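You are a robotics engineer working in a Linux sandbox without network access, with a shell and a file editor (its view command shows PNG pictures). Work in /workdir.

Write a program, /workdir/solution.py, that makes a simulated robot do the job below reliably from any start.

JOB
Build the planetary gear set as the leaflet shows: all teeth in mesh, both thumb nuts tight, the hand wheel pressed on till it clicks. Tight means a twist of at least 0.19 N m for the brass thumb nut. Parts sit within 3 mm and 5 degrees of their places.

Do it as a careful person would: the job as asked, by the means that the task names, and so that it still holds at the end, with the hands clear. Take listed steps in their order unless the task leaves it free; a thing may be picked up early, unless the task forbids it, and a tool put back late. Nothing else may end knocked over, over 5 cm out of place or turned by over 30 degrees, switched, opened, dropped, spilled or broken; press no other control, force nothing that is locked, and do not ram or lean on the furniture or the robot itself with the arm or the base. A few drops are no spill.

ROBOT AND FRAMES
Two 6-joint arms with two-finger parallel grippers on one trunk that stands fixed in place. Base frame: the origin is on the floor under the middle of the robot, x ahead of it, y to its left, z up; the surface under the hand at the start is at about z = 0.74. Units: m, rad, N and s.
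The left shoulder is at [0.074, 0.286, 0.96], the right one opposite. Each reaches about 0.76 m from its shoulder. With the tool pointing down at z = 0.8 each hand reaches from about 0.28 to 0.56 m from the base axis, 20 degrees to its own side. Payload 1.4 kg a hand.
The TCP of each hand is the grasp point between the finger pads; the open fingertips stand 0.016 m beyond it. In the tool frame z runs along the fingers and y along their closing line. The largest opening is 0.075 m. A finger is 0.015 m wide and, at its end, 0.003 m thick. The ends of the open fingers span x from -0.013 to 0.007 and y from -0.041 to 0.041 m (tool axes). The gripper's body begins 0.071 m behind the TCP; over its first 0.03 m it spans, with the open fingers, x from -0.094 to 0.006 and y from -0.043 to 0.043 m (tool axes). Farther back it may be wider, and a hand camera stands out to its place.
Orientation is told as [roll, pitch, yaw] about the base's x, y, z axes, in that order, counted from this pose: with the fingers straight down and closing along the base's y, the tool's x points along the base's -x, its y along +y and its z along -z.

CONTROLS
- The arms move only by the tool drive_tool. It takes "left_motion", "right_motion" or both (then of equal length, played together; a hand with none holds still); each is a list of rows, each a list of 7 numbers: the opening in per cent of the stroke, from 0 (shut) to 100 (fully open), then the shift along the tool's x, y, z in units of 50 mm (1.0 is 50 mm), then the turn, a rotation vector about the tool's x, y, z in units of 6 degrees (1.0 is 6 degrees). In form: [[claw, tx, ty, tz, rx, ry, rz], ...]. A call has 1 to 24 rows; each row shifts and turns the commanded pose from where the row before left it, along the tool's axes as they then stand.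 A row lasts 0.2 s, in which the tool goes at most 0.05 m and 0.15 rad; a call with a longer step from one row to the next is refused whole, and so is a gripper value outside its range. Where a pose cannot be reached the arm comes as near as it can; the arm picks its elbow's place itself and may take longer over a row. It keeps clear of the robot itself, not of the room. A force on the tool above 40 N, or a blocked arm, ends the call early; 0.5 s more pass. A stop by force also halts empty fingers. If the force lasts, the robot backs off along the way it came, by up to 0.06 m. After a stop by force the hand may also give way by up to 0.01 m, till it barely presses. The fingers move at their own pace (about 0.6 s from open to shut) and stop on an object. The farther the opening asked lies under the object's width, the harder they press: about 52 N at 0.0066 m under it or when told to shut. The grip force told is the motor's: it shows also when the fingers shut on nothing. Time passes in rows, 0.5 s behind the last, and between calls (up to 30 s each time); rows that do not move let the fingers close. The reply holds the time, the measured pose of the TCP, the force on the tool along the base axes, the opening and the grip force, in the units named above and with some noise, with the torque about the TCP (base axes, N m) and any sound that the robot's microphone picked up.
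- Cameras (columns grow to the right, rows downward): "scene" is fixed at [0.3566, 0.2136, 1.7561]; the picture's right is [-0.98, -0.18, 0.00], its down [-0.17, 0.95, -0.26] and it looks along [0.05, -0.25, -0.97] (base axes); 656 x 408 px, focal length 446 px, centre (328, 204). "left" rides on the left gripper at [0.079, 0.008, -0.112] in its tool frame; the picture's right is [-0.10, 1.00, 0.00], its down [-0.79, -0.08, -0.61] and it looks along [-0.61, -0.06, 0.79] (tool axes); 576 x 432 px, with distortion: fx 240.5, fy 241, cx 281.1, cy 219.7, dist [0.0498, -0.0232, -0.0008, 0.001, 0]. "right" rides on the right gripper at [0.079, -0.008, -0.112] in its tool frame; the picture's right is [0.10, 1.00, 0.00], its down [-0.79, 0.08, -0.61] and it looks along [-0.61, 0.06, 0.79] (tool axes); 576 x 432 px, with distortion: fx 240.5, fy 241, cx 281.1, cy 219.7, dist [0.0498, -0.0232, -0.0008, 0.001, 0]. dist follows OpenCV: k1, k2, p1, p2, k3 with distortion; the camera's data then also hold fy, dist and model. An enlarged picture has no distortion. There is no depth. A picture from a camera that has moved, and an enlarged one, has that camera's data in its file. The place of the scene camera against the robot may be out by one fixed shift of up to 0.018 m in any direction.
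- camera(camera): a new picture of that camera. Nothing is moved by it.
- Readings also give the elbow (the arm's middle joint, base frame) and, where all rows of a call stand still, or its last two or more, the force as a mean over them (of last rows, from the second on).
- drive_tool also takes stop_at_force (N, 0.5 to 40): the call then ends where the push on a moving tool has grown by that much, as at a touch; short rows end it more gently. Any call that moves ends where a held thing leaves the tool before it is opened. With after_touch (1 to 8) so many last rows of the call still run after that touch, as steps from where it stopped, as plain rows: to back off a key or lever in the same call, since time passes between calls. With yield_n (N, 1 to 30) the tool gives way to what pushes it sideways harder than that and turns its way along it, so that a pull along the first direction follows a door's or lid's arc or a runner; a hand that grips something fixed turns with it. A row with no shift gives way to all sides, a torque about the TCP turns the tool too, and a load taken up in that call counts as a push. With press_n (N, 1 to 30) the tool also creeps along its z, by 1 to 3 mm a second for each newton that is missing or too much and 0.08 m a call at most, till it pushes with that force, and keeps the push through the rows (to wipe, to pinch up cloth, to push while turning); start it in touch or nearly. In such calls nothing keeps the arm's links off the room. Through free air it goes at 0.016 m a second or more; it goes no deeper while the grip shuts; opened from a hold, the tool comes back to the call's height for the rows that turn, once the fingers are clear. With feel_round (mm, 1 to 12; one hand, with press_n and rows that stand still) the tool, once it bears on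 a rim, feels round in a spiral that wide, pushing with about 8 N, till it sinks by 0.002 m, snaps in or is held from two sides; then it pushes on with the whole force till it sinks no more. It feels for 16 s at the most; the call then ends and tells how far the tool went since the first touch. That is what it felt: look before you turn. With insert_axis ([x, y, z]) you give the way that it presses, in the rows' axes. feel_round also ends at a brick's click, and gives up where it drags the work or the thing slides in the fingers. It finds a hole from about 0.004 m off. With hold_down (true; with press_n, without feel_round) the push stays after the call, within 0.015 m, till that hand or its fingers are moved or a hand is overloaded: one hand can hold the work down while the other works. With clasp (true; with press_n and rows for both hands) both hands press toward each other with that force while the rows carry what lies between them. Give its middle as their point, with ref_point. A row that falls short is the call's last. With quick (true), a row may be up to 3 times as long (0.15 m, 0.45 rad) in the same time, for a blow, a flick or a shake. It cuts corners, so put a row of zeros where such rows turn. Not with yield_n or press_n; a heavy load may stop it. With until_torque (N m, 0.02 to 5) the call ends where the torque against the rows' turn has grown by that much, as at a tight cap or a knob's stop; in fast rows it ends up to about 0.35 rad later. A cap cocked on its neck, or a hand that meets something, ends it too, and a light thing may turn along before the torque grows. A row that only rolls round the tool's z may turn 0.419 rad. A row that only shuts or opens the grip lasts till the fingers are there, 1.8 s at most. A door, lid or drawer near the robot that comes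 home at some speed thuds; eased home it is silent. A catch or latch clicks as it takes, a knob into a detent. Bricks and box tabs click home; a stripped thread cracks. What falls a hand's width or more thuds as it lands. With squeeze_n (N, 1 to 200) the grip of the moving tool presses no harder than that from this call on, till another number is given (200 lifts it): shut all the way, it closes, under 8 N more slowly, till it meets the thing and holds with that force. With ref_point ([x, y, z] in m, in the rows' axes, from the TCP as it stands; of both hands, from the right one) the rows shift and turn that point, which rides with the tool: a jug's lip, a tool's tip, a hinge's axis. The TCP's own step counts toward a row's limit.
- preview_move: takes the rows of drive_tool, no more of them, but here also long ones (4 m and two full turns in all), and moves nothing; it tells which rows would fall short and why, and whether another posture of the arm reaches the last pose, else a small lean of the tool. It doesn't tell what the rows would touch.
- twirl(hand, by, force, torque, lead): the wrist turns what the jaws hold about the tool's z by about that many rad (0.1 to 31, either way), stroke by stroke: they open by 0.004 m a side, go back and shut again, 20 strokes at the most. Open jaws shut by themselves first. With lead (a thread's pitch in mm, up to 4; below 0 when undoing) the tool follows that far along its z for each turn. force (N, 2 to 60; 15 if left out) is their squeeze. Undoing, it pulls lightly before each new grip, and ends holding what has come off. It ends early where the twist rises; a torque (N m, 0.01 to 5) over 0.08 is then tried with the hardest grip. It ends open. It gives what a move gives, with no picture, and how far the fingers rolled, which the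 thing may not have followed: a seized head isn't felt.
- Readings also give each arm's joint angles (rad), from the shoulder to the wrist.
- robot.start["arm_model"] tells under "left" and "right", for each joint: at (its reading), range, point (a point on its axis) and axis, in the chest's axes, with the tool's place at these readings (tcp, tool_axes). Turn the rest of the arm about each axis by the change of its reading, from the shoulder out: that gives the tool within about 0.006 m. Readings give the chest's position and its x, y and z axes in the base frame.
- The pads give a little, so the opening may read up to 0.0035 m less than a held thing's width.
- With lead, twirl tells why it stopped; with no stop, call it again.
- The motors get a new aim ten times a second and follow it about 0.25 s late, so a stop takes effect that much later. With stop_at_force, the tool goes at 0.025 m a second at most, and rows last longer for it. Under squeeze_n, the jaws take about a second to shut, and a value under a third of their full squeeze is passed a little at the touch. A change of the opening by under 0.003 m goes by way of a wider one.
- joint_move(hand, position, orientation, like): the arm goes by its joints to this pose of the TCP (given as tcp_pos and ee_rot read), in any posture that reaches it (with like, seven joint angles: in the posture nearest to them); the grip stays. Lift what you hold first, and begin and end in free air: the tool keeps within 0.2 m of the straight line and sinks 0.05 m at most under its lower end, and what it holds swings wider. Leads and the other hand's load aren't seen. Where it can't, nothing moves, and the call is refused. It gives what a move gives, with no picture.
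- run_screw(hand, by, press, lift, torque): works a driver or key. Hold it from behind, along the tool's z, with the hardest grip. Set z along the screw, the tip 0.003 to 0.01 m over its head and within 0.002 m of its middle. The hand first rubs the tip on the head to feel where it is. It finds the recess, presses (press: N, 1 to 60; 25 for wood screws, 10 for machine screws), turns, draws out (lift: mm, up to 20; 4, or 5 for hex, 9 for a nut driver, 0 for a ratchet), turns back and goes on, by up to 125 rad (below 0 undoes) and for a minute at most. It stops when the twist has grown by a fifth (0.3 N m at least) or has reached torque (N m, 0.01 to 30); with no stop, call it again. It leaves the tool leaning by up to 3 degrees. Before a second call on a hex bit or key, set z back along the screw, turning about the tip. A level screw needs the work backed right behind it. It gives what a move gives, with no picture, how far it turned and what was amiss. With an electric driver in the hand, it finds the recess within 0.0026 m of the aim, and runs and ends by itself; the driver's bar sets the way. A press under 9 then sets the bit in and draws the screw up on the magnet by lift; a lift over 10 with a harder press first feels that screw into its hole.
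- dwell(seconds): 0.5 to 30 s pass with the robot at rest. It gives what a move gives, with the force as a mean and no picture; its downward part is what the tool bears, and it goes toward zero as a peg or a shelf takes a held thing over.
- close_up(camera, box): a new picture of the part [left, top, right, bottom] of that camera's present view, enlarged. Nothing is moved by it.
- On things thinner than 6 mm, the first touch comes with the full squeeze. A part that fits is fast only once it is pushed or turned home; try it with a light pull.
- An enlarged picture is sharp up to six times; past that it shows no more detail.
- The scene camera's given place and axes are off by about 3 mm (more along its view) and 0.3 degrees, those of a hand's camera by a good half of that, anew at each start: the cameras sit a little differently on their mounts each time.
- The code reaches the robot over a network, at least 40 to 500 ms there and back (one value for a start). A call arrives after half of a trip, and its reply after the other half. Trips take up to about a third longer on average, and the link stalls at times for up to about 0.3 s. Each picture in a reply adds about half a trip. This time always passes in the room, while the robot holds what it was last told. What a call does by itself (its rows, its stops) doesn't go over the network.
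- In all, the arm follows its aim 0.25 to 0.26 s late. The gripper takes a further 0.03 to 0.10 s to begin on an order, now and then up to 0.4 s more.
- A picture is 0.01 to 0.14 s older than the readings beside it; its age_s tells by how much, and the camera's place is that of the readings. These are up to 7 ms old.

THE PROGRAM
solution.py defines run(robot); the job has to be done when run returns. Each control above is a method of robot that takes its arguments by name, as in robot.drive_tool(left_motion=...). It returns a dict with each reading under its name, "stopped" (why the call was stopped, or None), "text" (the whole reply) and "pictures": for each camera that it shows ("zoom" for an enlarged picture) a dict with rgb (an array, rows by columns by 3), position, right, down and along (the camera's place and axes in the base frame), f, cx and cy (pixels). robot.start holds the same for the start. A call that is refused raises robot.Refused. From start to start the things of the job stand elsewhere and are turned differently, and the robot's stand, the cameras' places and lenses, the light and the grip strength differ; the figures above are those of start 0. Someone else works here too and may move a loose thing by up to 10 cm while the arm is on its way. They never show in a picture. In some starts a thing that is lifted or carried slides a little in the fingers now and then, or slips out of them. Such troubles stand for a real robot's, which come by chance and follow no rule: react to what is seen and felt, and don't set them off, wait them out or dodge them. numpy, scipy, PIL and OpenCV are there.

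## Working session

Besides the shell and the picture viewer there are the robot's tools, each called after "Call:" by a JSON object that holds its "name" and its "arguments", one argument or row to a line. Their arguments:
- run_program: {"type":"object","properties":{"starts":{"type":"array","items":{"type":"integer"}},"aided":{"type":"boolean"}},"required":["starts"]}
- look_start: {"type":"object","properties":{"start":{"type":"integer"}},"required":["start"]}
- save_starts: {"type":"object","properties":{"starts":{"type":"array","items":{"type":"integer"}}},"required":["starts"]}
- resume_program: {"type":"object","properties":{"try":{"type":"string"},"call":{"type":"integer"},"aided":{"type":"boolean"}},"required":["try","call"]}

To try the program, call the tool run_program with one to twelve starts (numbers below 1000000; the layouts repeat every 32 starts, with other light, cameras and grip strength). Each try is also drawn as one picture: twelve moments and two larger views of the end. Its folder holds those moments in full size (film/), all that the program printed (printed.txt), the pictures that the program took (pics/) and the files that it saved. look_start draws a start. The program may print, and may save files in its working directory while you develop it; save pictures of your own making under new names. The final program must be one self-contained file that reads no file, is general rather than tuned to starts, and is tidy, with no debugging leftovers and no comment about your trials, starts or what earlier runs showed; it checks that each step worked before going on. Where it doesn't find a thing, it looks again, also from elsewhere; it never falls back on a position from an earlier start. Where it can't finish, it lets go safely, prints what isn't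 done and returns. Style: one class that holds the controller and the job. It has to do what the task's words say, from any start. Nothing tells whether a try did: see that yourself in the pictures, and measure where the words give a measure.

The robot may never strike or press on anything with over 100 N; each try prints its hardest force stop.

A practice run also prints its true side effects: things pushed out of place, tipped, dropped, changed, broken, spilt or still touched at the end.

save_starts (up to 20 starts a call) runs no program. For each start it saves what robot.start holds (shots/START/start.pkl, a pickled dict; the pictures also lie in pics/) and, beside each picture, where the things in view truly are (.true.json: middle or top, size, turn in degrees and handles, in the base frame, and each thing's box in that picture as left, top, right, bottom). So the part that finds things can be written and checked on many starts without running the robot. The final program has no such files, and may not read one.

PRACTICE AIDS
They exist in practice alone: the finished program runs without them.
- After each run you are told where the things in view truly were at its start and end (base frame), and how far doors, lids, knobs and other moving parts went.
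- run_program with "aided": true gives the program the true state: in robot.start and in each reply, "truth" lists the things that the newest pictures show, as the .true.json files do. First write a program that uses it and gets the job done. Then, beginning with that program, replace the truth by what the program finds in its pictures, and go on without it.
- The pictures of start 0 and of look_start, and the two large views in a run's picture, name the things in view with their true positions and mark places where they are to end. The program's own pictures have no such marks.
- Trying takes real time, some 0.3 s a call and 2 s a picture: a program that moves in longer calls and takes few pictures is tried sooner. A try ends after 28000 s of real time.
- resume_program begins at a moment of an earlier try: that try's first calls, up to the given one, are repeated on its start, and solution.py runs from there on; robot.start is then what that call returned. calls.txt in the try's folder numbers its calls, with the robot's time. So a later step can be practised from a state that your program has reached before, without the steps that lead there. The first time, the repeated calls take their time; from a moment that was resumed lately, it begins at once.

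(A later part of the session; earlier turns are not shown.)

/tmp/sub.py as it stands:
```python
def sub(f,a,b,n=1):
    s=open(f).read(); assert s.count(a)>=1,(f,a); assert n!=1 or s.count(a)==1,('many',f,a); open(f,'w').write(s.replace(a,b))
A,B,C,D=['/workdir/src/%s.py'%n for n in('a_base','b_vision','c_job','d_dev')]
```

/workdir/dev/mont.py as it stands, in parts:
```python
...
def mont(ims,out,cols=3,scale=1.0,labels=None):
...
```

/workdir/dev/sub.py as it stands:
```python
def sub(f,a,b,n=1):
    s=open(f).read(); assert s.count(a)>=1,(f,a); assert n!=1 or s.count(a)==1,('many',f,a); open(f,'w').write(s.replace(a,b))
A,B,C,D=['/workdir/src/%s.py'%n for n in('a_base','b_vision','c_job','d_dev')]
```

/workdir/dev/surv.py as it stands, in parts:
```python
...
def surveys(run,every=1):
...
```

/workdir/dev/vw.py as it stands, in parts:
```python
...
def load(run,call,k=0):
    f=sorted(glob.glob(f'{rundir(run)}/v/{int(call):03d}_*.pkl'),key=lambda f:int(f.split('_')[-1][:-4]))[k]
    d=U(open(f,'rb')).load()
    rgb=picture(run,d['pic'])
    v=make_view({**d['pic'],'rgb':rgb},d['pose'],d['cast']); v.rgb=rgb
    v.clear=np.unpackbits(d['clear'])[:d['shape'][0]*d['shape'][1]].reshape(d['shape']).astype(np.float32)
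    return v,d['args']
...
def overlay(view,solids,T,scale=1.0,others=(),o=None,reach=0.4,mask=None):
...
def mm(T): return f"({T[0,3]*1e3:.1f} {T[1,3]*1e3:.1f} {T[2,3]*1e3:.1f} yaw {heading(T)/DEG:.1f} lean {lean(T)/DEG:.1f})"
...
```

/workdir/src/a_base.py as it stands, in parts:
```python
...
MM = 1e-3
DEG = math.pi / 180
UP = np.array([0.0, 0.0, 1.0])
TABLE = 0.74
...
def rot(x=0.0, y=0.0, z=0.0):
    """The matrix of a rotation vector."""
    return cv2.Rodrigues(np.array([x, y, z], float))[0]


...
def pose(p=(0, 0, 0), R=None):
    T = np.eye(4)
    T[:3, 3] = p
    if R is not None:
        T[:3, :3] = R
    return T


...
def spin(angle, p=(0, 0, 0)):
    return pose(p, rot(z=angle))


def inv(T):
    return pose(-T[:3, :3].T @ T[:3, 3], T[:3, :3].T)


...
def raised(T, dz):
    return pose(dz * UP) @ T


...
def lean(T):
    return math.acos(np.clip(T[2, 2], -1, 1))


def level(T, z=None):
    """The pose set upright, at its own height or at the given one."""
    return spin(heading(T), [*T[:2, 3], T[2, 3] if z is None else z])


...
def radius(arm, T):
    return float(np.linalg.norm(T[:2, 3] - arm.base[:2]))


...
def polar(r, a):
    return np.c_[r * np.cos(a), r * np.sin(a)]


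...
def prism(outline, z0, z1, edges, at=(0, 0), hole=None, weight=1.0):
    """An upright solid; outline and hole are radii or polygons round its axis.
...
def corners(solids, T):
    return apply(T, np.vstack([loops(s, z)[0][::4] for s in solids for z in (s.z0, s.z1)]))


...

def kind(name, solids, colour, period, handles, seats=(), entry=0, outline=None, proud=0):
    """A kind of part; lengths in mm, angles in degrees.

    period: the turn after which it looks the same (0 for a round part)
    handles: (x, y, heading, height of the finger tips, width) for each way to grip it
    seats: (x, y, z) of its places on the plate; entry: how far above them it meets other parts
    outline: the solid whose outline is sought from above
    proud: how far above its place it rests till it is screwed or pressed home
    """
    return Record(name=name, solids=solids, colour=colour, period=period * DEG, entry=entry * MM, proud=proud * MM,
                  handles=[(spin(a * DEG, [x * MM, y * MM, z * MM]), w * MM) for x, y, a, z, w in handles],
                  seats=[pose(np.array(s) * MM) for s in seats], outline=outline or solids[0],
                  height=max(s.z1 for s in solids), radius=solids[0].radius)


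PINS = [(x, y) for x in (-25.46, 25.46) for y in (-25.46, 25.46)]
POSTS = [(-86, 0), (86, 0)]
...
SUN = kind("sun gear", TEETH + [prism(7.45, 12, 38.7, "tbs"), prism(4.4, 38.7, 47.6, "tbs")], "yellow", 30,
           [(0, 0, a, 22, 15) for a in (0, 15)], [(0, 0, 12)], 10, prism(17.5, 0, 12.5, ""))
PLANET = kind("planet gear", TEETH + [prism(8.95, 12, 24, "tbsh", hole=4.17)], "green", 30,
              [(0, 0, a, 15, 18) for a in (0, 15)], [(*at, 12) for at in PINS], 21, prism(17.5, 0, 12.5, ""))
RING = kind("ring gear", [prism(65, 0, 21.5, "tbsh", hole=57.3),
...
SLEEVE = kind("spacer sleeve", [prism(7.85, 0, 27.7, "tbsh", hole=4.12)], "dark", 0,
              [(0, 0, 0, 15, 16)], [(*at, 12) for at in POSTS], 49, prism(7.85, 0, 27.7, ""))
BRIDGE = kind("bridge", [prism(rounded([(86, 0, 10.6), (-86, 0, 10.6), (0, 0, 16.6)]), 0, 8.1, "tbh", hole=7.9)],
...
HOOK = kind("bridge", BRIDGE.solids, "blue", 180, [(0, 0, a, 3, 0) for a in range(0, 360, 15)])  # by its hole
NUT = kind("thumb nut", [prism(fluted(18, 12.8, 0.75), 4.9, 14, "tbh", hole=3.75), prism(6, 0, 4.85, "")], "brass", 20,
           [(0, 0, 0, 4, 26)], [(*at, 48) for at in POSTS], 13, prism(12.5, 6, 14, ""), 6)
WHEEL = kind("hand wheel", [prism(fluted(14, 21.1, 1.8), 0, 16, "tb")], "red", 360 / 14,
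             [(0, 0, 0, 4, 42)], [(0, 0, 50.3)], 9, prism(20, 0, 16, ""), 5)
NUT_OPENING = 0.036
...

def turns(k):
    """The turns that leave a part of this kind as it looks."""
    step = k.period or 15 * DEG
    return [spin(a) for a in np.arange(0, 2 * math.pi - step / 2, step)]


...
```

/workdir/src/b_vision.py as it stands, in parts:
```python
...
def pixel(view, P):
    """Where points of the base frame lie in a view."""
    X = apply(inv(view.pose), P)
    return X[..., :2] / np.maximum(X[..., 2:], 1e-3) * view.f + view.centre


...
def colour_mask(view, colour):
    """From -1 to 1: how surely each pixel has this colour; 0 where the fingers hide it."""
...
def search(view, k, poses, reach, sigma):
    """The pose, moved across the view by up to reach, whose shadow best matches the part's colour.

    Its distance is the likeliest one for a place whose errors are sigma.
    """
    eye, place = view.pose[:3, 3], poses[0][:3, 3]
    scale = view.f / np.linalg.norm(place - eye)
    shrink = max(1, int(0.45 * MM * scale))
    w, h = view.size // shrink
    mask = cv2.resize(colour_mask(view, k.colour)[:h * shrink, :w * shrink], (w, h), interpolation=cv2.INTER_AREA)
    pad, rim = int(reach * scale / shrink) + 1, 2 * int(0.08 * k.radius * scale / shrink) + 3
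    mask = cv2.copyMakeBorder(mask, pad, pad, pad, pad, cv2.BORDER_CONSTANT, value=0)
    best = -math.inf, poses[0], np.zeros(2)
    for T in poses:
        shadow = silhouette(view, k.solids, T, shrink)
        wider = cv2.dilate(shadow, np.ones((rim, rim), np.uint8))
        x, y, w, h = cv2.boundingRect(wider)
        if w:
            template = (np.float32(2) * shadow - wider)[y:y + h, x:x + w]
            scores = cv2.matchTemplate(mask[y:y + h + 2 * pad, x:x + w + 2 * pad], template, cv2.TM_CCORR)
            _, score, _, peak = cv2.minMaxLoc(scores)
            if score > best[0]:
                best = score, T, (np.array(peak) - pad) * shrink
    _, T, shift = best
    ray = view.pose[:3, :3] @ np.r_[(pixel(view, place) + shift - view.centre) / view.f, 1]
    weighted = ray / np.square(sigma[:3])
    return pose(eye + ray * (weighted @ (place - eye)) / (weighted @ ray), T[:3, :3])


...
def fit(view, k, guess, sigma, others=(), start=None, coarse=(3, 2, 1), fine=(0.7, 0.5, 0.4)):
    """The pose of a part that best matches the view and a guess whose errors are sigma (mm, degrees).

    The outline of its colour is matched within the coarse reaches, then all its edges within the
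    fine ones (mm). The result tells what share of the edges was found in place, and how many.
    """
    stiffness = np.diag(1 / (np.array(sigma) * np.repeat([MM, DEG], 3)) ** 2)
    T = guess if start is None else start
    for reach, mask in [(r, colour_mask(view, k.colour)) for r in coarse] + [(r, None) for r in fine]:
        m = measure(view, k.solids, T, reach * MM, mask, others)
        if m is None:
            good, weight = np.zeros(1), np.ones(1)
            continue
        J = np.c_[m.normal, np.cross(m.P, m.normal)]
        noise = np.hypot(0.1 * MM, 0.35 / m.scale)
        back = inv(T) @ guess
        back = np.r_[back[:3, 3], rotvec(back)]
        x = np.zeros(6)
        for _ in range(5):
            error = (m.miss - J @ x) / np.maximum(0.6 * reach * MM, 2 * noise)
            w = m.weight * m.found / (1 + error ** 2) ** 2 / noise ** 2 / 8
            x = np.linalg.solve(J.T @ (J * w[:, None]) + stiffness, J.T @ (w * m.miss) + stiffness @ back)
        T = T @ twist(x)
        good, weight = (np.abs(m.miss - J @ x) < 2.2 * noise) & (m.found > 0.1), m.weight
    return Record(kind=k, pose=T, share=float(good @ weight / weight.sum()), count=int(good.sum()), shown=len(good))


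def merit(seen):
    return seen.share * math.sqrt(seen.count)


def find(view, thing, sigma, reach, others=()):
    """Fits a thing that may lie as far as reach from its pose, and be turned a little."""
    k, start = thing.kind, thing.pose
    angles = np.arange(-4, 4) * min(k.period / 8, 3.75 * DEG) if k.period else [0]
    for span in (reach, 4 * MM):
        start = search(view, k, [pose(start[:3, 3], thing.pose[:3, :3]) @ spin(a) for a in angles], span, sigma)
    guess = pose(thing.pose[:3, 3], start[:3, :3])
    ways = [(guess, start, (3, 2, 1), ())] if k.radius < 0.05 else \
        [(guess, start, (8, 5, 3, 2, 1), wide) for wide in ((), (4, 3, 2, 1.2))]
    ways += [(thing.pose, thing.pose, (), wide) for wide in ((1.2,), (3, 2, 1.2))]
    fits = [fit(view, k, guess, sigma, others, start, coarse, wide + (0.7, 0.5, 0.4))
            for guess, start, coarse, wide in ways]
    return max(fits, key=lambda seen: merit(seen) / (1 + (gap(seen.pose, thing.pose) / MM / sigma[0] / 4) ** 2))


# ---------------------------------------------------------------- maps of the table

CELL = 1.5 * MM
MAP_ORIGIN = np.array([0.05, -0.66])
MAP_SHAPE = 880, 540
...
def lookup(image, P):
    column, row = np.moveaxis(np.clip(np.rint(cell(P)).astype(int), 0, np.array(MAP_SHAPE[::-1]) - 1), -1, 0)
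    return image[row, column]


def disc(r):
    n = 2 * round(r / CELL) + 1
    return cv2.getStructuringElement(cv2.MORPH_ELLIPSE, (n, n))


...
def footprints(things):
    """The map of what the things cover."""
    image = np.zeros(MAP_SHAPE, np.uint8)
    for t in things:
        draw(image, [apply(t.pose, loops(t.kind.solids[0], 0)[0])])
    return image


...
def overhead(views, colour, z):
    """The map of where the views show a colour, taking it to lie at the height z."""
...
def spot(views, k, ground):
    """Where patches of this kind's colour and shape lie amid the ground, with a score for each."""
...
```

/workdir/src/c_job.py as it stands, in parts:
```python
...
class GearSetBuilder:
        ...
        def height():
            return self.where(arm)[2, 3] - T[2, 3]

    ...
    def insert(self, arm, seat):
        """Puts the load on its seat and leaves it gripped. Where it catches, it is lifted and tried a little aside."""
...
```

View /workdir/pics/m.png

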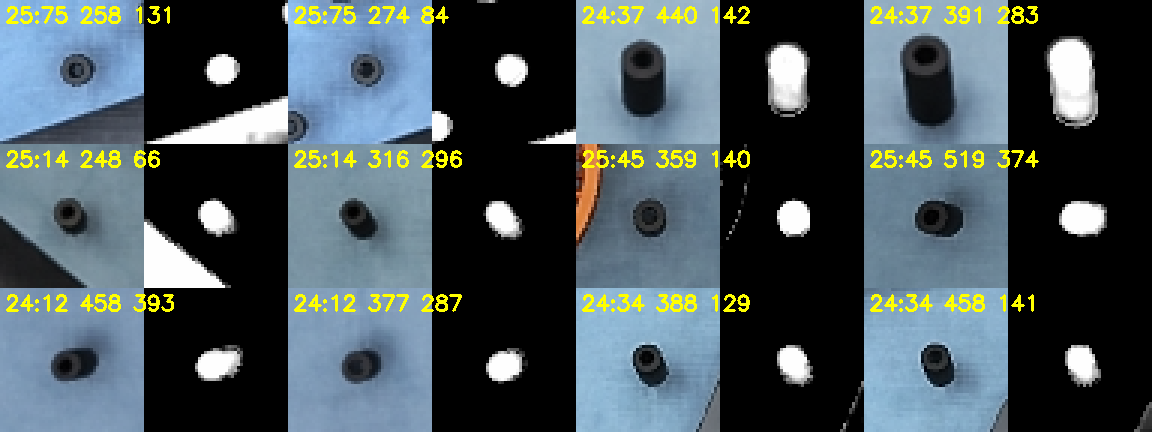

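```bash
cd /workdir; python3 - <<'EOF'
import sys; sys.path.insert(0,'dev')
from sub import *
sub(A,'49, prism(7.85, 0, 27.7, ""))','49, prism(7.85, 8, 20, ""))')
EOF
cat > /tmp/sl4.py <<'EOF'
import sys; sys.path.insert(0,'/workdir/dev')
from surv import *
RUNS="25:6 25:39 25:42 25:14 25:15 25:32 25:36 25:41 25:45 25:66 25:69 25:75 24:1 24:34 24:35 24:37 24:8 24:43 24:12".split()
ims=[];labs=[]
for run in RUNS:
    for n,s,views,T in surveys(run,4):
        mat=cv2.morphologyEx(overhead(views,"mat",TABLE),cv2.MORPH_OPEN,disc(0.003)); plate=footprints([s.plate])
        P=[t for t in T if t['name']=='gear plate']
        if not P: continue
        off=np.array(P[0]['centre'][:2])-s.plate.pose[:2,3]
        fs=spot(views,SLEEVE,mat|plate)
        for f in fs:
            if not any(np.linalg.norm(f.pose[:2,3]+off-t['centre'][:2])<0.02 for t in T if 'sleeve' in t['name']) and min(radius(a,f.pose) for a in s.arms)<0.78 and f.score-0.25*lookup(plate,f.pose[:3,3])>0.5:
                for v in views:
                    uv=pixel(v,f.pose[:3,3])
                    if (uv>25).all() and (uv<v.size-25).all():
                        x,y=np.int32(uv); a=v.rgb[y-24:y+24,x-24:x+24,::-1]; m=np.uint8(127+127*colour_mask(v,'dark'))[y-24:y+24,x-24:x+24]
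                        ims.append(cv2.resize(np.hstack([a,cv2.cvtColor(m,8)]),None,fx=2,fy=2,interpolation=0)); labs.append(f"{run} {f.score:.2f} {lookup(plate,f.pose[:3,3])}"); break
print(len(ims)); mont(ims[:36],'/workdir/pics/m.png',6,1.0,labs)
EOF
python3 /tmp/sl4.py & (for r in 25:6 25:39 25:42 25:14 25:75 25:69 25:41; do python3 dev/bench.py sleeve $r; done > /tmp/bs.txt; cut -c1-150 /tmp/bs.txt); wait
```

```text
25:6 75 free old 0.88/134 [-1.5 10.3  0.2] | new 0.89/136 [-1.6 10.3  0.3] d [-2.9 -9.3 -0.1] lean 0.3
25:6 78 free old 0.85/129 [-1.2 11.8  0.3] | new 0.85/129 [-1.1 11.7  0.1] d [-0.4 -1.5  0.1] lean 0.2
25:6 87 held old 0.70/49 [-1.7 10.4  0.8] | new 0.70/46 [-1.8 10.8  0.9] d [ 0.1 -1.2 -0.2] lean 0.9
25:6 89 held old 0.94/62 [-2.4 11.6  0.3] | new 0.94/62 [-2.4 11.6  0.3] d [ 0.6 -1.5 -0.2] lean 1.1
25:6 364 free old 0.87/132 [-1.5 11.6 -0.1] | new 0.87/132 [-1.5 11.6 -0.1] d [-0.5 -0.6  0.3] lean 0.2
25:6 367 free old 0.86/131 [-1.2 11.3  0.1] | new 0.86/131 [-1.2 11.3  0.1] d [-0.3  0.3 -0.2] lean 0.2
25:6 373 held old 0.92/59 [-1.6 10.8  0.3] | new 0.92/59 [-1.6 10.8  0.3] d [ 0.2 -0.6 -0.3] lean 0.8
25:6 375 held old 0.83/53 [-1.8 12.2  0.6] | new 0.83/53 [-1.8 12.2  0.6] d [-0.  -0.2 -0.2] lean 0.8
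25:6 378 held old 0.84/54 [-1.7 11.6  1.6] | new 0.84/54 [-1.7 11.6  1.6] d [-0.3 -0.5 -0.2] lean 0.4
25:6 401 free old 0.86/130 [-0.7 12.1  0. ] | new 0.85/129 [-0.7 12.1 -0. ] d [-2.5 -5.9  0.2] lean 0.1
25:6 404 free old 0.87/132 [-0.9 12.8  0.1] | new 0.87/132 [-0.9 12.8  0.1] d [ 0.3 -0.8 -0.1] lean 0.2
25:6 411 held old 0.73/47 [-1.2 12.5 -0.4] | new 0.73/47 [-1.1 12.5 -0.4] d [ 0.6 -0.1 -0.2] lean 0.7
25:6 413 held old 0.79/53 [-0.8 10.7  0.7] | new 0.79/53 [-0.8 10.7  0.7] d [-0.3 -0.4 -0.2] lean 0.7
25:6 416 held old 0.73/49 [-1.4 11.   0.4] | new 0.73/49 [-1.4 11.   0.4] d [-0.1 -0.  -0.2] lean 0.6
25:39 337 free old 0.51/77 [  7.4 -13.    0.1] | new 0.85/127 [ 6.8 -9.5 -0. ] d [ -4.  -20.9   0.2] lean 0.5
25:39 339 free old 0.89/134 [ 7.1 -8.7 -0.2] | new 0.89/133 [ 7.1 -8.7 -0.2] d [ 0.2 -4.3  0.3] lean 0.2
25:39 342 free old 0.89/134 [ 7.  -8.6  0.1] | new 0.89/134 [ 7.  -8.6  0.1] d [ 0.2 -0.2 -0.3] lean 0.2
25:39 350 held old 0.83/60 [ 6.5 -8.8  0.1] | new 0.83/60 [ 6.5 -8.8  0.1] d [ 1.1 -0.2 -0.2] lean 2.2
25:39 352 held old 1.00/66 [ 5.2 -9.1  0. ] | new 1.00/66 [ 5.2 -9.1  0. ] d [ 0.3 -1.4 -0.2] lean 1.3
25:39 355 held old 1.00/66 [ 5.9 -8.6  0.7] | new 1.00/66 [ 5.9 -8.6  0.7] d [ 0.8 -0.6 -0.2] lean 0.4
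25:39 380 free old 0.88/133 [ 4.7 -8.5 -0.1] | new 0.87/131 [ 4.7 -8.5 -0.1] d [ -3.3 -23.7   0.2] lean 0.4
25:39 382 free old 0.97/145 [ 5.2 -8.6 -0.6] | new 0.97/145 [ 5.2 -8.6 -0.6] d [-0.5  0.1  0.6] lean 0.4
25:39 393 free old 0.24/35 [ 31.8 -28.9  -0.1] | new 0.64/97 [ 6.9 -9.9  0.6] d [ -5.4 -22.3  -0.5] lean 0.2
25:39 402 free old 0.80/119 [ 6.3 -8.3  0.9] | new 0.90/135 [ 6.7 -8.6 -0.3] d [-2.1 -1.   0.5] lean 0.4
25:39 405 free old 0.11/10 [64.1 53.1  0.9] | new 0.14/12 [65.3 52.8  0.9] d [  6.1 -15.    0. ] lean 0.0
25:39 414 free old 0.90/124 [ 5.6 -9.4  0.8] | new 0.90/124 [ 5.6 -9.4  0.8] d [ 0.9 27.7 -0.6] lean 0.0
25:39 416 free old 0.91/139 [ 5.3 -9.9  1.3] | new 0.91/139 [ 5.3 -9.9  1.3] d [ 0.2  0.4 -0.5] lean 0.2
25:39 419 free old 0.83/126 [ 5.4 -9.7  1.4] | new 0.83/126 [ 5.4 -9.7  1.4] d [-0.  -0.2 -0.1] lean 0.3
25:39 425 held old 0.77/53 [ 4.9 -9.   1.3] | new 0.77/53 [ 4.9 -9.   1.3] d [-0.4 -0.3 -0.2] lean 0.2
25:39 427 held old 0.88/61 [ 4.3 -8.3 -0.2] | new 0.88/61 [ 4.3 -8.3 -0.2] d [ 0.4 -0.8 -0.2] lean 0.7
25:39 430 held old 0.86/59 [ 4.6 -7.7  1.1] | new 0.87/61 [ 4.6 -7.7  1.1] d [ 0.6 -1.2 -0.2] lean 0.3
25:42 411 free old 0.85/129 [-5.  -2.4  0.8] | new 0.85/129 [-5.  -2.4  0.8] d [ 1.  -0.6 -0.7] lean 0.2
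25:42 414 free old 0.84/127 [-4.4 -1.5  1.2] | new 0.84/127 [-4.4 -1.5  1.2] d [-0.5 -1.  -0.4] lean 0.1
25:42 421 held old 0.65/43 [-4.1 -1.3  0.7] | new 0.66/45 [-4.3 -1.6  0.7] d [-0.2 -0.9 -0.2] lean 0.7
25:42 423 held old 0.74/49 [-3.8 -1.9 -0. ] | new 0.74/49 [-3.8 -1.9 -0. ] d [-0.7 -0.2 -0.1] lean 0.8
25:42 426 held old 0.72/48 [-4.7 -2.2  0.4] | new 0.74/49 [-4.6 -2.1  0.3] d [-0.2 -0.3 -0.2] lean 0.7
25:42 446 free old 0.80/122 [-3.8 -3.1  0.4] | new 0.80/122 [-3.8 -3.1  0.4] d [-0.   0.4 -0.2] lean 0.2
25:42 449 free old 0.88/134 [-4.1 -3.3  0.6] | new 0.88/134 [-4.1 -3.3  0.6] d [ 0.3  0.2 -0.3] lean 0.3
25:42 456 held old 0.89/57 [-4.5 -2.   1. ] | new 0.89/57 [-4.5 -2.   1. ] d [ 0.1 -0.8 -0.2] lean 0.7
25:42 458 held old 0.64/41 [-3.9 -2.2  0.2] | new 0.67/43 [-3.9 -2.2  0.2] d [-0.7  0.6 -0.2] lean 0.5
25:42 461 held old 0.71/46 [-4.8 -2.3  0.6] | new 0.72/46 [-4.8 -2.3  0.6] d [-1.   0.2 -0.2] lean 0.6
25:14 374 free old 0.82/125 [ 6.4 -4.3  0.7] | new 0.82/125 [ 6.4 -4.3  0.7] d [-0.7 -2.1 -0.5] lean 0.1
25:14 377 free old 0.86/131 [ 6.3 -4.9  1.2] | new 0.86/130 [ 6.3 -4.9  1.1] d [ 0.1  0.6 -0.5] lean 0.2
25:14 386 held old 0.77/50 [ 6.  -4.1  1.4] | new 0.77/54 [ 6.  -4.4  1.5] d [ 0.4  0.4 -0.3] lean 1.0
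25:14 388 held old 0.66/44 [ 4.8 -3.9  1.5] | new 0.66/44 [ 4.8 -3.9  1.5] d [ 0.6  0.1 -0.2] lean 0.8
25:14 391 held old 0.70/47 [ 4.9 -4.7  1.5] | new 0.72/48 [ 4.9 -4.7  1.5] d [ 0.3 -0.2 -0.2] lean 0.0
25:14 413 free old 0.84/128 [ 5.7 -6.   0.2] | new 0.84/128 [ 5.7 -6.   0.3] d [-0.   0.7 -0.1] lean 0.3
25:14 416 free old 0.74/113 [ 6.8 -6.2  0.4] | new 0.74/112 [ 6.8 -6.1  0.3] d [-1.   0.2 -0. ] lean 0.2
25:14 422 held old 0.68/45 [ 6.6 -6.4  0.6] | new 0.68/45 [ 6.6 -6.4  0.6] d [-0.7  0.2 -0.1] lean 0.8
25:14 424 held old 0.91/61 [ 6.7 -5.7  0.9] | new 0.91/61 [ 6.7 -5.7  0.9] d [-0.  -0.2 -0.2] lean 0.9
25:14 427 held old 0.82/55 [ 5.9 -5.7  0.9] | new 0.82/55 [ 5.9 -5.7  0.9] d [ 0.1  0.1 -0.2] lean 0.3
25:75 385 free old 0.36/54 [ 25.7 314.3   0.1] | new 0.36/54 [ 25.7 314.3   0.1] d [-3.4 -2.8  0. ] lean 0.3
25:75 397 free old 0.83/126 [-7.4 -5.1  0.7] | new 0.82/125 [-7.4 -5.1  0.7] d [ 2.1 -5.7 -0.6] lean 0.1
25:75 400 free old 0.91/139 [-8.1 -4.3  1.7] | new 0.91/139 [-8.1 -4.3  1.7] d [ 0.8 -0.7 -1. ] lean 0.1
25:75 407 held old 0.74/49 [-8.6 -4.9  1. ] | new 0.74/49 [-8.6 -4.9  1. ] d [-0.3  0.1 -0.2] lean 1.0
25:75 409 held old 0.76/50 [-8.2 -8.1  1.9] | new 0.76/50 [-8.2 -8.1  1.9] d [ 0.1 -0.7 -0.2] lean 1.2
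25:75 412 held old 0.79/52 [-8.3 -8.   2.2] | new 0.79/52 [-8.3 -8.   2.2] d [ 0.4 -0.6 -0.1] lean 0.3
25:75 447 free old 0.93/141 [-4.9 -8.   0.1] | new 0.93/140 [-4.9 -8.1  0.1] d [-0.2 -8.3  0. ] lean 0.5
25:75 450 free old 0.87/132 [-5.4 -8.6  0.7] | new 0.87/132 [-5.4 -8.6  0.7] d [ 0.6  0.6 -0.6] lean 0.3
25:75 459 held old 0.67/67 [-3.7 -9.8  0.9] | new 0.69/55 [-4.6 -9.2  0.6] d [1.7 0.7 0.3] lean 3.4
25:75 461 held old 0.81/80 [-6.4 -9.6  2.2] | new 0.81/80 [-6.4 -9.6  2.2] d [ 0.6  0.2 -0.1] lean 0.6
25:75 464 held old 0.75/75 [ -6.1 -11.1   2.7] | new 0.75/75 [ -6.1 -11.1   2.7] d [ 1.   0.4 -0. ] lean 0.8
25:69 75 free old 0.74/112 [  2.7 -14.4   0.6] | new 0.72/110 [  2.8 -14.4   0.6] d [-0.4 -8.9 -0.4] lean 0.3
25:69 78 free old 0.85/128 [  2.8 -13.2   1.5] | new 0.84/127 [  2.8 -13.2   1.5] d [-0.1 -1.3 -0.9] lean 0.3
25:69 87 held old 0.74/54 [  2.3 -13.4   1. ] | new 0.74/54 [  2.3 -13.4   1. ] d [-0.5 -1.1 -0.2] lean 1.0
25:69 89 held old 0.81/59 [  2.2 -13.8   1.5] | new 0.79/58 [  2.2 -13.8   1.5] d [ 0.3 -0.1 -0.2] lean 0.6
25:69 416 free old 0.76/115 [  3.1 -15.7   0.8] | new 0.76/116 [  3.1 -15.6   0.9] d [  0.9 -11.8  -0.7] lean 0.2
25:69 418 free old 0.82/124 [  2.8 -14.5   1.3] | new 0.83/125 [  2.7 -14.5   1.4] d [ 0.4 -1.2 -0.6] lean 0.3
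25:69 421 free old 0.90/136 [  2.6 -15.4   1.6] | new 0.89/135 [  2.7 -15.4   1.6] d [ 0.1  0.9 -0.3] lean 0.4
25:69 428 held old 0.91/60 [  1.4 -15.6   1. ] | new 0.91/60 [  1.4 -15.6   1. ] d [ 0.7 -0.7 -0.2] lean 1.1
25:69 430 held old 0.86/57 [  2.7 -12.9   1.9] | new 0.86/57 [  2.7 -12.9   1.9] d [ 0.4 -0.1 -0.2] lean 0.3
25:69 433 held old 0.88/58 [  2.2 -12.8   2.1] | new 0.88/58 [  2.2 -12.8   2.1] d [ 0.1 -0.2 -0.2] lean 0.4
25:69 455 free old 0.76/116 [  1.9 -14.1   0.9] | new 0.76/116 [  1.9 -14.1   0.9] d [  0.7 -11.9  -0.7] lean 0.2
25:69 457 free old 0.78/118 [  2.3 -12.7   1.7] | new 0.78/119 [  2.3 -12.7   1.7] d [-0.3 -1.4 -0.8] lean 0.0
25:69 460 free old 0.78/118 [  2.2 -12.7   1.8] | new 0.78/118 [  2.2 -12.7   1.8] d [ 0.2 -0.  -0.2] lean 0.1
25:69 467 held old 0.98/86 [  1.1 -13.9   1.2] | new 0.98/86 [  1.1 -13.9   1.2] d [ 0.2 -0.8  0.1] lean 1.7
25:69 469 held old 0.96/85 [  1.2 -13.4   1.1] | new 0.96/85 [  1.2 -13.4   1.1] d [ 0.1 -0.   0.1] lean 0.2
25:69 472 held old 0.94/84 [  0.6 -14.3   1.7] | new 0.93/83 [  0.7 -14.2   1.7] d [ 0.1  0.3 -0.2] lean 0.6
25:41 470 free old 0.78/119 [-5.6  9.4  0.7] | new 0.78/119 [-5.6  9.4  0.7] d [ 0.6 -1.1 -0.5] lean 0.2
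25:41 473 free old 0.86/130 [-5.8 10.5  0.9] | new 0.86/130 [-5.8 10.5  0.9] d [ 0.2 -1.1 -0.2] lean 0.3
25:41 479 held old 0.91/63 [-4.7 10.5  0.6] | new 0.91/63 [-4.7 10.5  0.6] d [-0.9  1.1 -0.2] lean 0.8
25:41 481 held old 0.86/59 [-5.5 11.1  1.3] | new 0.86/59 [-5.5 11.1  1.3] d [ 0.4  0.  -0.2] lean 0.4
25:41 484 held old 0.90/63 [-5.6 11.5  1.4] | new 0.90/63 [-5.6 11.5  1.4] d [ 0.9 -0.5 -0.1] lean 0.6
25:41 507 free old 0.78/118 [-6.6  9.6  1.1] | new 0.78/118 [-6.6  9.6  1.1] d [-0.5 -0.6 -1. ] lean 0.2
25:41 510 free old 0.91/139 [-6.8 10.   1.2] | new 0.91/139 [-6.8 10.   1.2] d [ 0.2 -0.4 -0. ] lean 0.3
25:41 518 held old 1.00/99 [-7.  11.1  0.8] | new 1.00/99 [-7.  11.1  0.8] d [-0.1 -1.1  0.1] lean 1.6
25:41 520 held old 1.00/99 [-6.  11.1  0.5] | new 0.99/98 [-6.1 11.1  0.5] d [-0.3  0.   0.1] lean 0.5
25:41 523 held old 1.00/99 [-6.2 11.1  0.2] | new 1.00/99 [-6.2 11.1  0.2] d [0.3 0.1 0.2] lean 0.4
171
```

View /workdir/pics/m.png

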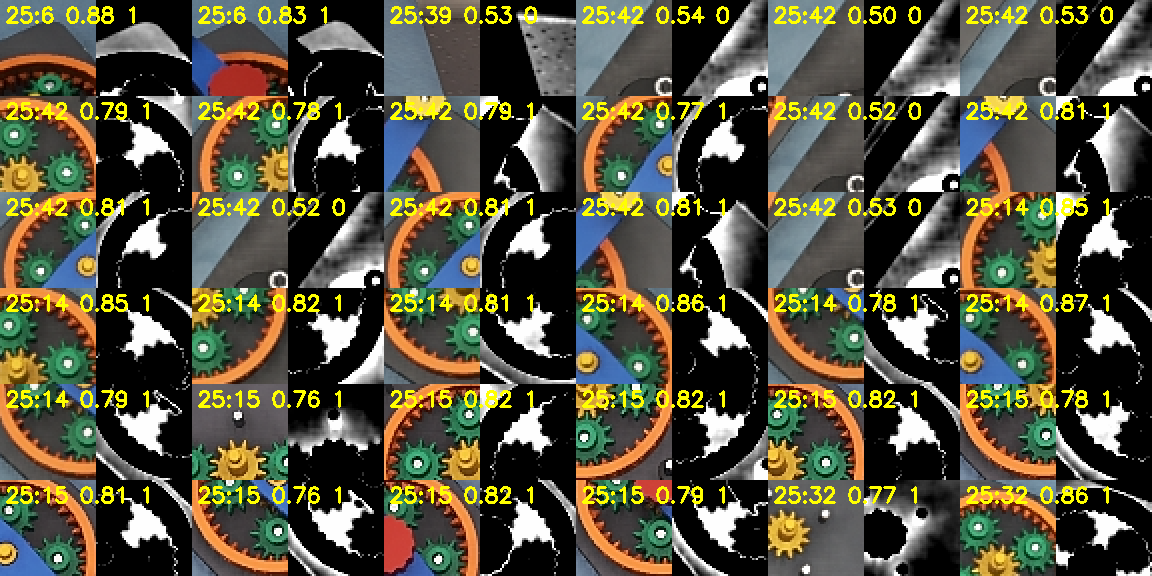

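```bash
cd /workdir; grep -l "left the tool\|lost its hold" runs/*/log.txt 2>/dev/null | while read f; do echo "== $f"; grep -n -B3 -A7 "left the tool\|lost its hold" $f | cut -c1-230 | grep -v "^--" | head -14; done | head -150
```

```text
== runs/020_start1/log.txt
227-   [439] spacer sleeve 0.34/21 d [ 3.3 -0.8  0.1] r [-1.6  0.7 -0. ] at (304.8 160.2 816.2 yaw -30.1 lean 1.7) TRUE [2.9 1.5 0.9] tilt 1
228-TROUBLE: the spacer sleeve cannot be made out in the fingers
229-STATE 441 t 712.0 14:25:22
230:   [442] !! stopped in row 9 (left hand): the held thing left the tool; the commanded pose is now the measured one | ["left joints allow a turn about the tool's z of: [2.094, -2.094]", 'stopped in row 9 (left hand): the held t
231:TROUBLE: the left arm fell short (stopped in row 9 (left hand): the held thing left the tool; the commanded pose is now the measured one)
232-STATE 444 t 716.4 14:25:27
233-[444-448] survey (346.8 50.8 740.0 yaw 5.1 lean 0.0) th(567,227|1.00) ha(562,32|0.99) th(606,137|0.99) sp(360,265|0.79) br(301,218|0.75) cpu 0.9
234-[448-448] free_spot spacer sleeve (300.0 160.0 740.0 yaw -30.0 lean 0.0) cpu 0.7
235-TROUBLE: the spacer sleeve has slipped out of the fingers
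236-STATE 452 t 730.2
== runs/023_start1/log.txt
404-[523-527] lower left 20.7 err [ 3.8  2.3 20.7] 0.6 lead [-3.3  0.2 -4.9] F [-0.8, -1.8, 1.5] cpu 0.0
405-TROUBLE: the planet gear does not go on
406-STATE 530 t 843.8 16:40:22
407:   [532] !! stopped in row 7 (right hand): the held thing left the tool; the commanded pose is now the measured one | ["right joints allow a turn about the tool's z of: [2.094, -2.269]", 'stopped in row 7 (right hand): the hel
408:TROUBLE: the right arm fell short (stopped in row 7 (right hand): the held thing left the tool; the commanded pose is now the measured one)
409-STATE 534 t 853.5 16:40:35
410-[534-540] survey (344.6 50.8 740.0 yaw 4.7 lean 0.0) pl(583,-98|1.00) th(567,227|1.00) pl(361,-115|0.99) ha(562,32|0.99) th(606,137|0.99) ri(549,418|0.97) sp(314,493|0.87) sp(360,265|0.79) br(301,218|0.76) cpu 1.1
411-[540-540] free_spot planet gear (280.0 -100.0 740.0 yaw 60.0 lean 0.0) cpu 0.2
412-TROUBLE: the planet gear has slipped out of the fingers
== runs/024_start1/log.txt
327-   [666] thumb nut 0.99/226 d [ 0.4  0.1 -0.2] r [0.1 0.2 0.1] at (418.4 200.6 739.8 yaw 0.1 lean 0.2) TRUE [6.5 0.4 0.2] tilt 0
328-   [669] thumb nut 0.99/227 d [-0.1 -0.4 -0.5] r [ 0.   0.3 -0. ] at (418.3 200.3 739.4 yaw -19.9 lean 0.3) TRUE [6.7 0.7 0.6] tilt 0
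329-[669-670] settle err [ 0.5 -0.1  0.9] 0.3 lead [-2.1  1.3 -2.2] cpu 0.0
330:A step has failed: the left hand has lost its hold.
331-STATE 672 t 1146.1 18:03:26
332:   [673] !! stopped in row 1 (left hand): the held thing left the tool; the commanded pose is now the measured one | ["left joints allow a turn about the tool's z of: [1.92, -2.094]", 'stopped in row 1 (left hand): the held th
333:A step has failed: the left hand has lost its hold.
334-STATE 673 t 1147.2 18:03:27
335-[676-682] survey (372.9 73.9 740.0 yaw -20.4 lean 0.0) th(424,215|1.00) ha(562,32|0.99) cpu 0.6
336-   [684] thumb nut 0.99/228 d [ 0.5 -0.2  0.1] r [ 0.   0.1 -2.9] at (424.8 214.3 740.1 yaw -2.9 lean 0.1) TRUE [ 6.2  0.7 -0.1] tilt 0
337-   [687] thumb nut 0.97/222 d [ 0.  -0.6 -0.5] r [ 0.   0.2 -0.1] at (424.8 213.7 739.6 yaw -23.0 lean 0.2) TRUE [6.2 1.3 0.4] tilt 0
338-[687-688] settle err [-0.1 -0.3  0.1] 0.6 lead [-0.8  0.3 -2. ] cpu 0.0
339-   [691] thumb nut 0.96/151 d [-0.1  0.2 -0.2] r [ 0.3  0.7 -0.1] at (422.2 214.2 754.4 yaw -23.1 lean 1.3) TRUE [6.6 0.9 0.6] tilt 1
340-[682-691] pick thumb nut left tilt 0 cost 0.1 w 24.6 cpu 0.6
== runs/024_start14/log.txt
66-[143-146] settle err [ 1.6 -0.1 -1.4] 0.1 lead [-1.   0.9 -1.3] cpu 0.0
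67-   [149] sun gear 0.93/204 d [0.6 0.9 0.3] r [ 0.1 -1.  -0.3] at (360.4 241.4 758.1 yaw -30.4 lean 0.6) TRUE [ 6.8 -5.5  0.1] tilt 0
68-[138-149] pick sun gear left tilt 0 cost 0.0 w 13.5 cpu 0.9
69:   [150] !! stopped in row 8 (left hand): the held thing left the tool; the commanded pose is now the measured one | ["left joints allow a turn about the tool's z of: [2.094, -2.094]", 'stopped in row 8 (left hand): the held th
70:A step has failed: the left hand has lost its hold.
71-STATE 150 t 268.2 17:28:09
72-[153-159] survey (381.7 39.7 740.0 yaw 94.4 lean 0.0) th(522,-56|1.00) su(360,239|1.00) th(637,-55|1.00) ha(568,-158|0.99) pl(476,-139|0.99) pl(406,-189|0.98) pl(258,-107|0.98) pl(254,-188|0.97) ri(540,342|0.92) sp(315,299|0.82
73-[159-159] work_place (381.7 39.7 740.0 yaw 94.4 lean 0.0) strain 0.03 cpu 0.0
74-   [161] sun gear 0.94/357 d [0.1 1.6 0.4] r [-0.2 -0.4 -5.6] at (360.6 240.5 740.4 yaw -5.6 lean 0.4) TRUE [ 6.5 -5.6 -0.2] tilt 0
75-   [164] sun gear 0.95/318 d [ 0.3 -0.2 -0.8] r [ 0.1 -0.7 -0. ] at (360.9 240.3 739.6 yaw -35.6 lean 0.7) TRUE [ 6.3 -5.5  0.6] tilt 0
76-[164-167] settle err [ 0.4 -0.   0. ] 0.2 lead [-0.2 -0.1 -0.4] cpu 0.0
77-   [170] sun gear 0.91/197 d [1.2 0.2 0.4] r [-0.2 -1.2 -0.4] at (360.1 241.1 757.9 yaw -36.0 lean 0.9) TRUE [ 7.1 -5.5  0.3] tilt 1
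== runs/025_start14/log.txt
310-[676-679] settle err [0.9 0.4 1.4] 0.4 lead [ 0.  -0.1 -3.1] cpu 0.0
311-   [682] thumb nut 0.96/170 d [-0.2  0.9 -0.6] r [-0.1  0.2  0.1] at (630.9 -57.0 750.3 yaw 19.7 lean 1.1) TRUE [ 6.  -5.   1.7] tilt 1
312-[667-682] pick thumb nut right tilt 40 cost 8.3 w 24.4 cpu 0.7
313:   [683] !! stopped in row 7 (right hand): the held thing left the tool; the commanded pose is now the measured one | ["right joints allow a turn about the tool's z of: [1.92, -2.269]", 'stopped in row 7 (right hand): the held
314:A step has failed: the right hand has lost its hold.
315-STATE 683 t 1127.3 19:26:46
316-[686-693] survey (392.8 32.5 740.0 yaw 84.9 lean 0.0) th(627,-46|0.99) ha(568,-158|0.99) cpu 0.8
317-[693-693] free_spot thumb nut (420.0 200.0 740.0 yaw -20.0 lean 0.0) cpu 0.5
318-   [696] thumb nut 0.96/224 d [-1.4 -1.  -1.1] r [-0.1  0.1  0.7] at (625.4 -46.8 738.9 yaw 0.7 lean 0.2) TRUE [ 6.6 -4.3  1.1] tilt 0
319-   [699] thumb nut 0.97/225 d [-0.   1.2 -0.5] r [-0.1  0.1  0. ] at (625.3 -45.6 738.4 yaw 20.7 lean 0.2) TRUE [ 6.7 -5.4  1.6] tilt 0
320-[699-700] settle err [-1.4 -1.2 -3.7] 0.2 lead [ 2.   1.7 -0.9] cpu 0.0
321-[700-702] descend err [3.2 1.7 3.3] 0.5 lead [-3.4  0.  -4.3] cpu 0.0
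== runs/025_start42/log.txt
326-[706-707] settle err [-0.7 -0.5 -1.2] 0.4 lead [-0.4 -0.7 -3.1] cpu 0.0
327-   [710] thumb nut 1.00/155 d [ 0.2 -0.4 -0.2] r [-0.   0.8  0.2] at (557.8 -213.6 754.4 yaw 97.6 lean 1.0) TRUE [-4.8 -0.5 -0.4] tilt 0
328-[698-710] pick thumb nut right tilt 0 cost 3.4 w 24.3 cpu 0.8
329:   [711] !! stopped in row 11 (right hand): the held thing left the tool; the commanded pose is now the measured one | ["right joints allow a turn about the tool's z of: [0.524, -0.349]", 'stopped in row 11 (right hand): the h
330:A step has failed: the right hand has lost its hold.
331-STATE 711 t 1165.7 19:27:54
332-[714-721] survey (391.1 10.4 740.0 yaw 83.3 lean 0.0) th(556,-62|1.00) ha(685,-19|0.99) cpu 0.9
333-   [724] thumb nut 0.80/187 d [ 0.2 -3.  -3.6] r [ 0.1  0.1 -0.8] at (555.7 -64.5 736.4 yaw -0.8 lean 0.1) TRUE [-3.7 -0.5  3.6] tilt 180
334-   [727] thumb nut 0.89/207 d [ 0.4 -0.4 -1.1] r [ 0.1 -0.1  0. ] at (556.2 -64.9 735.3 yaw 19.2 lean 0.2) TRUE [-4.1 -0.1  4.7] tilt 180
335-[727-727] settle err [-0.2  2.   4.7] 0.4 lead [-0.2 -1.6 -3.6] cpu 0.0
336-[727-729] descend err [-0.  -0.5 -1. ] 0.2 lead [ 0.3 -1.1 -2.4] cpu 0.0
337-[729-730] settle err [0.4 0.3 0.7] 0.3 lead [-0.  -1.4 -3.2] cpu 0.0
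```

```bash
cd /workdir; cp -r src dev/src_r25b; python3 - <<'EOF'
import sys; sys.path.insert(0,'dev')
from sub import *
# --- search returns all poses, best first
sub(B,'''    """The pose, moved across the view by up to reach, whose shadow best matches the part's colour.

    Its distance is the likeliest one for a place whose errors are sigma.
    """
    eye, place = view.pose[:3, 3], poses[0][:3, 3]
    scale = view.f / np.linalg.norm(place - eye)
''','''    """The poses, best first, each moved across the view by up to reach till its shadow matches the part's colour.

    Their distance is the likeliest one for a place whose errors are sigma.
    """
    eye = view.pose[:3, 3]
    scale = view.f / np.linalg.norm(poses[0][:3, 3] - eye)
''')
sub(B,'''    best = -math.inf, poses[0], np.zeros(2)
    for T in poses:
''','''    found = [(-math.inf, poses[0])]
    for T in poses:
''')
sub(B,'''            if score > best[0]:
                best = score, T, (np.array(peak) - pad) * shrink
    _, T, shift = best
    ray = view.pose[:3, :3] @ np.r_[(pixel(view, place) + shift - view.centre) / view.f, 1]
    weighted = ray / np.square(sigma[:3])
    return pose(eye + ray * (weighted @ (place - eye)) / (weighted @ ray), T[:3, :3])
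''','''            uv = pixel(view, T[:3, 3]) + (np.array(peak) - pad) * shrink
            ray = view.pose[:3, :3] @ np.r_[(uv - view.centre) / view.f, 1]
            weighted = ray / np.square(sigma[:3])
            found.append((score, pose(eye + ray * (weighted @ (T[:3, 3] - eye)) / (weighted @ ray), T[:3, :3])))
    return [T for _, T in sorted(found, key=lambda f: -f[0])]
''')
sub(B,"@ spin(a) for a in angles], span, sigma)\n","@ spin(a) for a in angles], span, sigma)[0]\n")
sub(B,'''    stiffness = np.diag(1 / (np.array(sigma) * np.repeat([MM, DEG], 3)) ** 2)
''','''    axes = np.kron(np.eye(2), guess[:3, :3])
    stiffness = axes.T @ np.diag(1 / (np.array(sigma) * np.repeat([MM, DEG], 3)) ** 2) @ axes
''')
sub(B,'''

# ---------------------------------------------------------------- maps of the table
''','''

def find_fallen(view, part, floor, slack, reach, others):
    """Fits a part that may lie any way up, within slack (mm) of resting on the height floor."""
    k, middle = part.kind, pose(part.kind.height / 2 * UP)
    upright = level(part.pose @ middle)
    leans = [a * DEG for a in range(15, 180, 15) if a <= max(k.rests) + 30]
    tips = [(0, 0)] + [(math.pi, 0)] * (180 in k.rests) + [tip for a in leans for tip in polar(a, np.arange(16) * math.pi / 8)]
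    poses = [resting(k, upright @ pose(R=rot(*tip)) @ inv(middle), floor) for tip in tips]
    sigma = (8, 8, slack, 6, 6, 6)
    starts = search(view, k, poses, reach, sigma)
    starts = starts[:8] + [T for T in starts[8:] if math.sin(lean(T)) < 0.01]
    fits = [find(view, Record(kind=k, pose=T), sigma, 4 * MM, others) for T in starts]
    return max(fits, key=lambda seen: merit(seen) / (1 + ((resting(k, seen.pose, floor) - seen.pose)[2, 3] / MM / slack / 4) ** 2))


# ---------------------------------------------------------------- maps of the table
''')
sub(A,'''def turns(k):''','''def resting(k, T, floor=TABLE):
    """The pose raised or lowered till the part's lowest point is at this height."""
    return raised(T, floor - corners(k.solids, T)[:, 2].min())


def turns(k):''')
sub(A,"outline=None, proud=0):","outline=None, proud=0, rests=(0,), steady=20, belts=()):")
sub(A,'''    proud: how far above its place it rests till it is screwed or pressed home
''','''    proud: how far above its place it rests till it is screwed or pressed home
    rests: the leans at which it can lie; steady: the lean from which it falls safely upright
    belts: (height, width) of the diameters by which it can be gripped however it lies
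''')
sub(A,'''                  height=max(s.z1 for s in solids), radius=solids[0].radius)''','''                  height=max(s.z1 for s in solids), radius=solids[0].radius,
                  rests=rests, steady=steady, belts=np.array(belts) * MM)''')
sub(A,'''[(0, 0, 12)], 10, prism(17.5, 0, 12.5, ""))''','''[(0, 0, 12)], 10, prism(17.5, 0, 12.5, ""),
           rests=(0, 113), steady=42, belts=[(6, 40), (24, 15)])''')
sub(A,'''for at in PINS], 21, prism(17.5, 0, 12.5, ""))''','''for at in PINS], 21, prism(17.5, 0, 12.5, ""),
              rests=(0, 90, 132, 180), steady=53, belts=[(6, 40), (18, 18)])''')
sub(A,'''49, prism(7.85, 8, 20, ""))''','''49, prism(7.85, 8, 20, ""),
              rests=(0, 90), belts=[(14, 16)])''')
sub(A,'''prism(6, 0, 4.85, "")], "brass", 20,
           [(0, 0, 0, 4, 26)], [(*at, 48) for at in POSTS], 13, prism(12.5, 6, 14, ""), 6)''','''
                         prism(6, 0, 4.85, "bsl", hole=3.75)], "brass", 20,
           [(0, 0, 0, 4, 26)], [(*at, 48) for at in POSTS], 13, prism(12.5, 6, 14, ""), 6,
           rests=(0, 90, 180), steady=22, belts=[(7, 26), (11, 26)])''')
sub(A,'hole=3.75), \n','hole=3.75),\n')
sub(A,'''9, prism(20, 0, 16, ""), 5)''','''9, prism(20, 0, 16, ""), 5,
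             rests=(0, 90, 180), steady=50, belts=[(8, 42)])''')
EOF
cat > /tmp/f1.py <<'EOF'
import sys,time; sys.path.insert(0,'/workdir/dev')
from vw import *
ims=[];labs=[]
for a in "25:42/724 25:42/727 25:14/696 24:1/684 25:6/75 24:14/161".split():
    run,c=a.split('/'); v,(thing,sigma,reach,_,others,r)=load(run,c)
    t0=time.time(); s=find_fallen(v,Record(kind=thing.kind,pose=level(thing.pose,TABLE)),TABLE,1.5,0.025,others)
    print(a,mm(r.pose),f'{r.share:.2f}/{r.count}','->',mm(s.pose),f'{s.share:.2f}/{s.count}',round(time.time()-t0,1))
    ims.append(overlay(v,s.kind.solids,s.pose,1,others)); labs.append(a)
mont(ims,'/workdir/pics/m.png',3,1.0,labs)
EOF
python3 /tmp/f1.py
```

```text
25:42/724 (555.7 -64.5 736.4 yaw -0.8 lean 0.1) 0.80/187 -> (556.7 -64.2 753.7 yaw 139.5 lean 178.8) 0.80/223 2.3
25:42/727 (556.2 -64.9 735.3 yaw 19.2 lean 0.2) 0.89/207 -> (556.2 -65.0 754.2 yaw -80.6 lean 179.5) 0.78/218 2.4
25:14/696 (625.4 -46.8 738.9 yaw 0.7 lean 0.2) 0.96/224 -> (625.4 -46.8 738.9 yaw 0.7 lean 0.2) 0.97/225 2.3
24:1/684 (424.8 214.3 740.1 yaw -2.9 lean 0.1) 0.99/228 -> (424.7 214.3 740.1 yaw -2.9 lean 0.3) 0.98/232 2.5
25:6/75 (413.5 104.7 739.9 yaw 0.0 lean 0.2) 0.88/134 -> (413.6 104.5 739.2 yaw 0.0 lean 0.7) 0.96/146 1.7
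24:14/161 (360.6 240.5 740.4 yaw -5.6 lean 0.4) 0.94/357 -> (360.6 240.5 740.5 yaw -5.6 lean 0.6) 0.94/358 4.9
```

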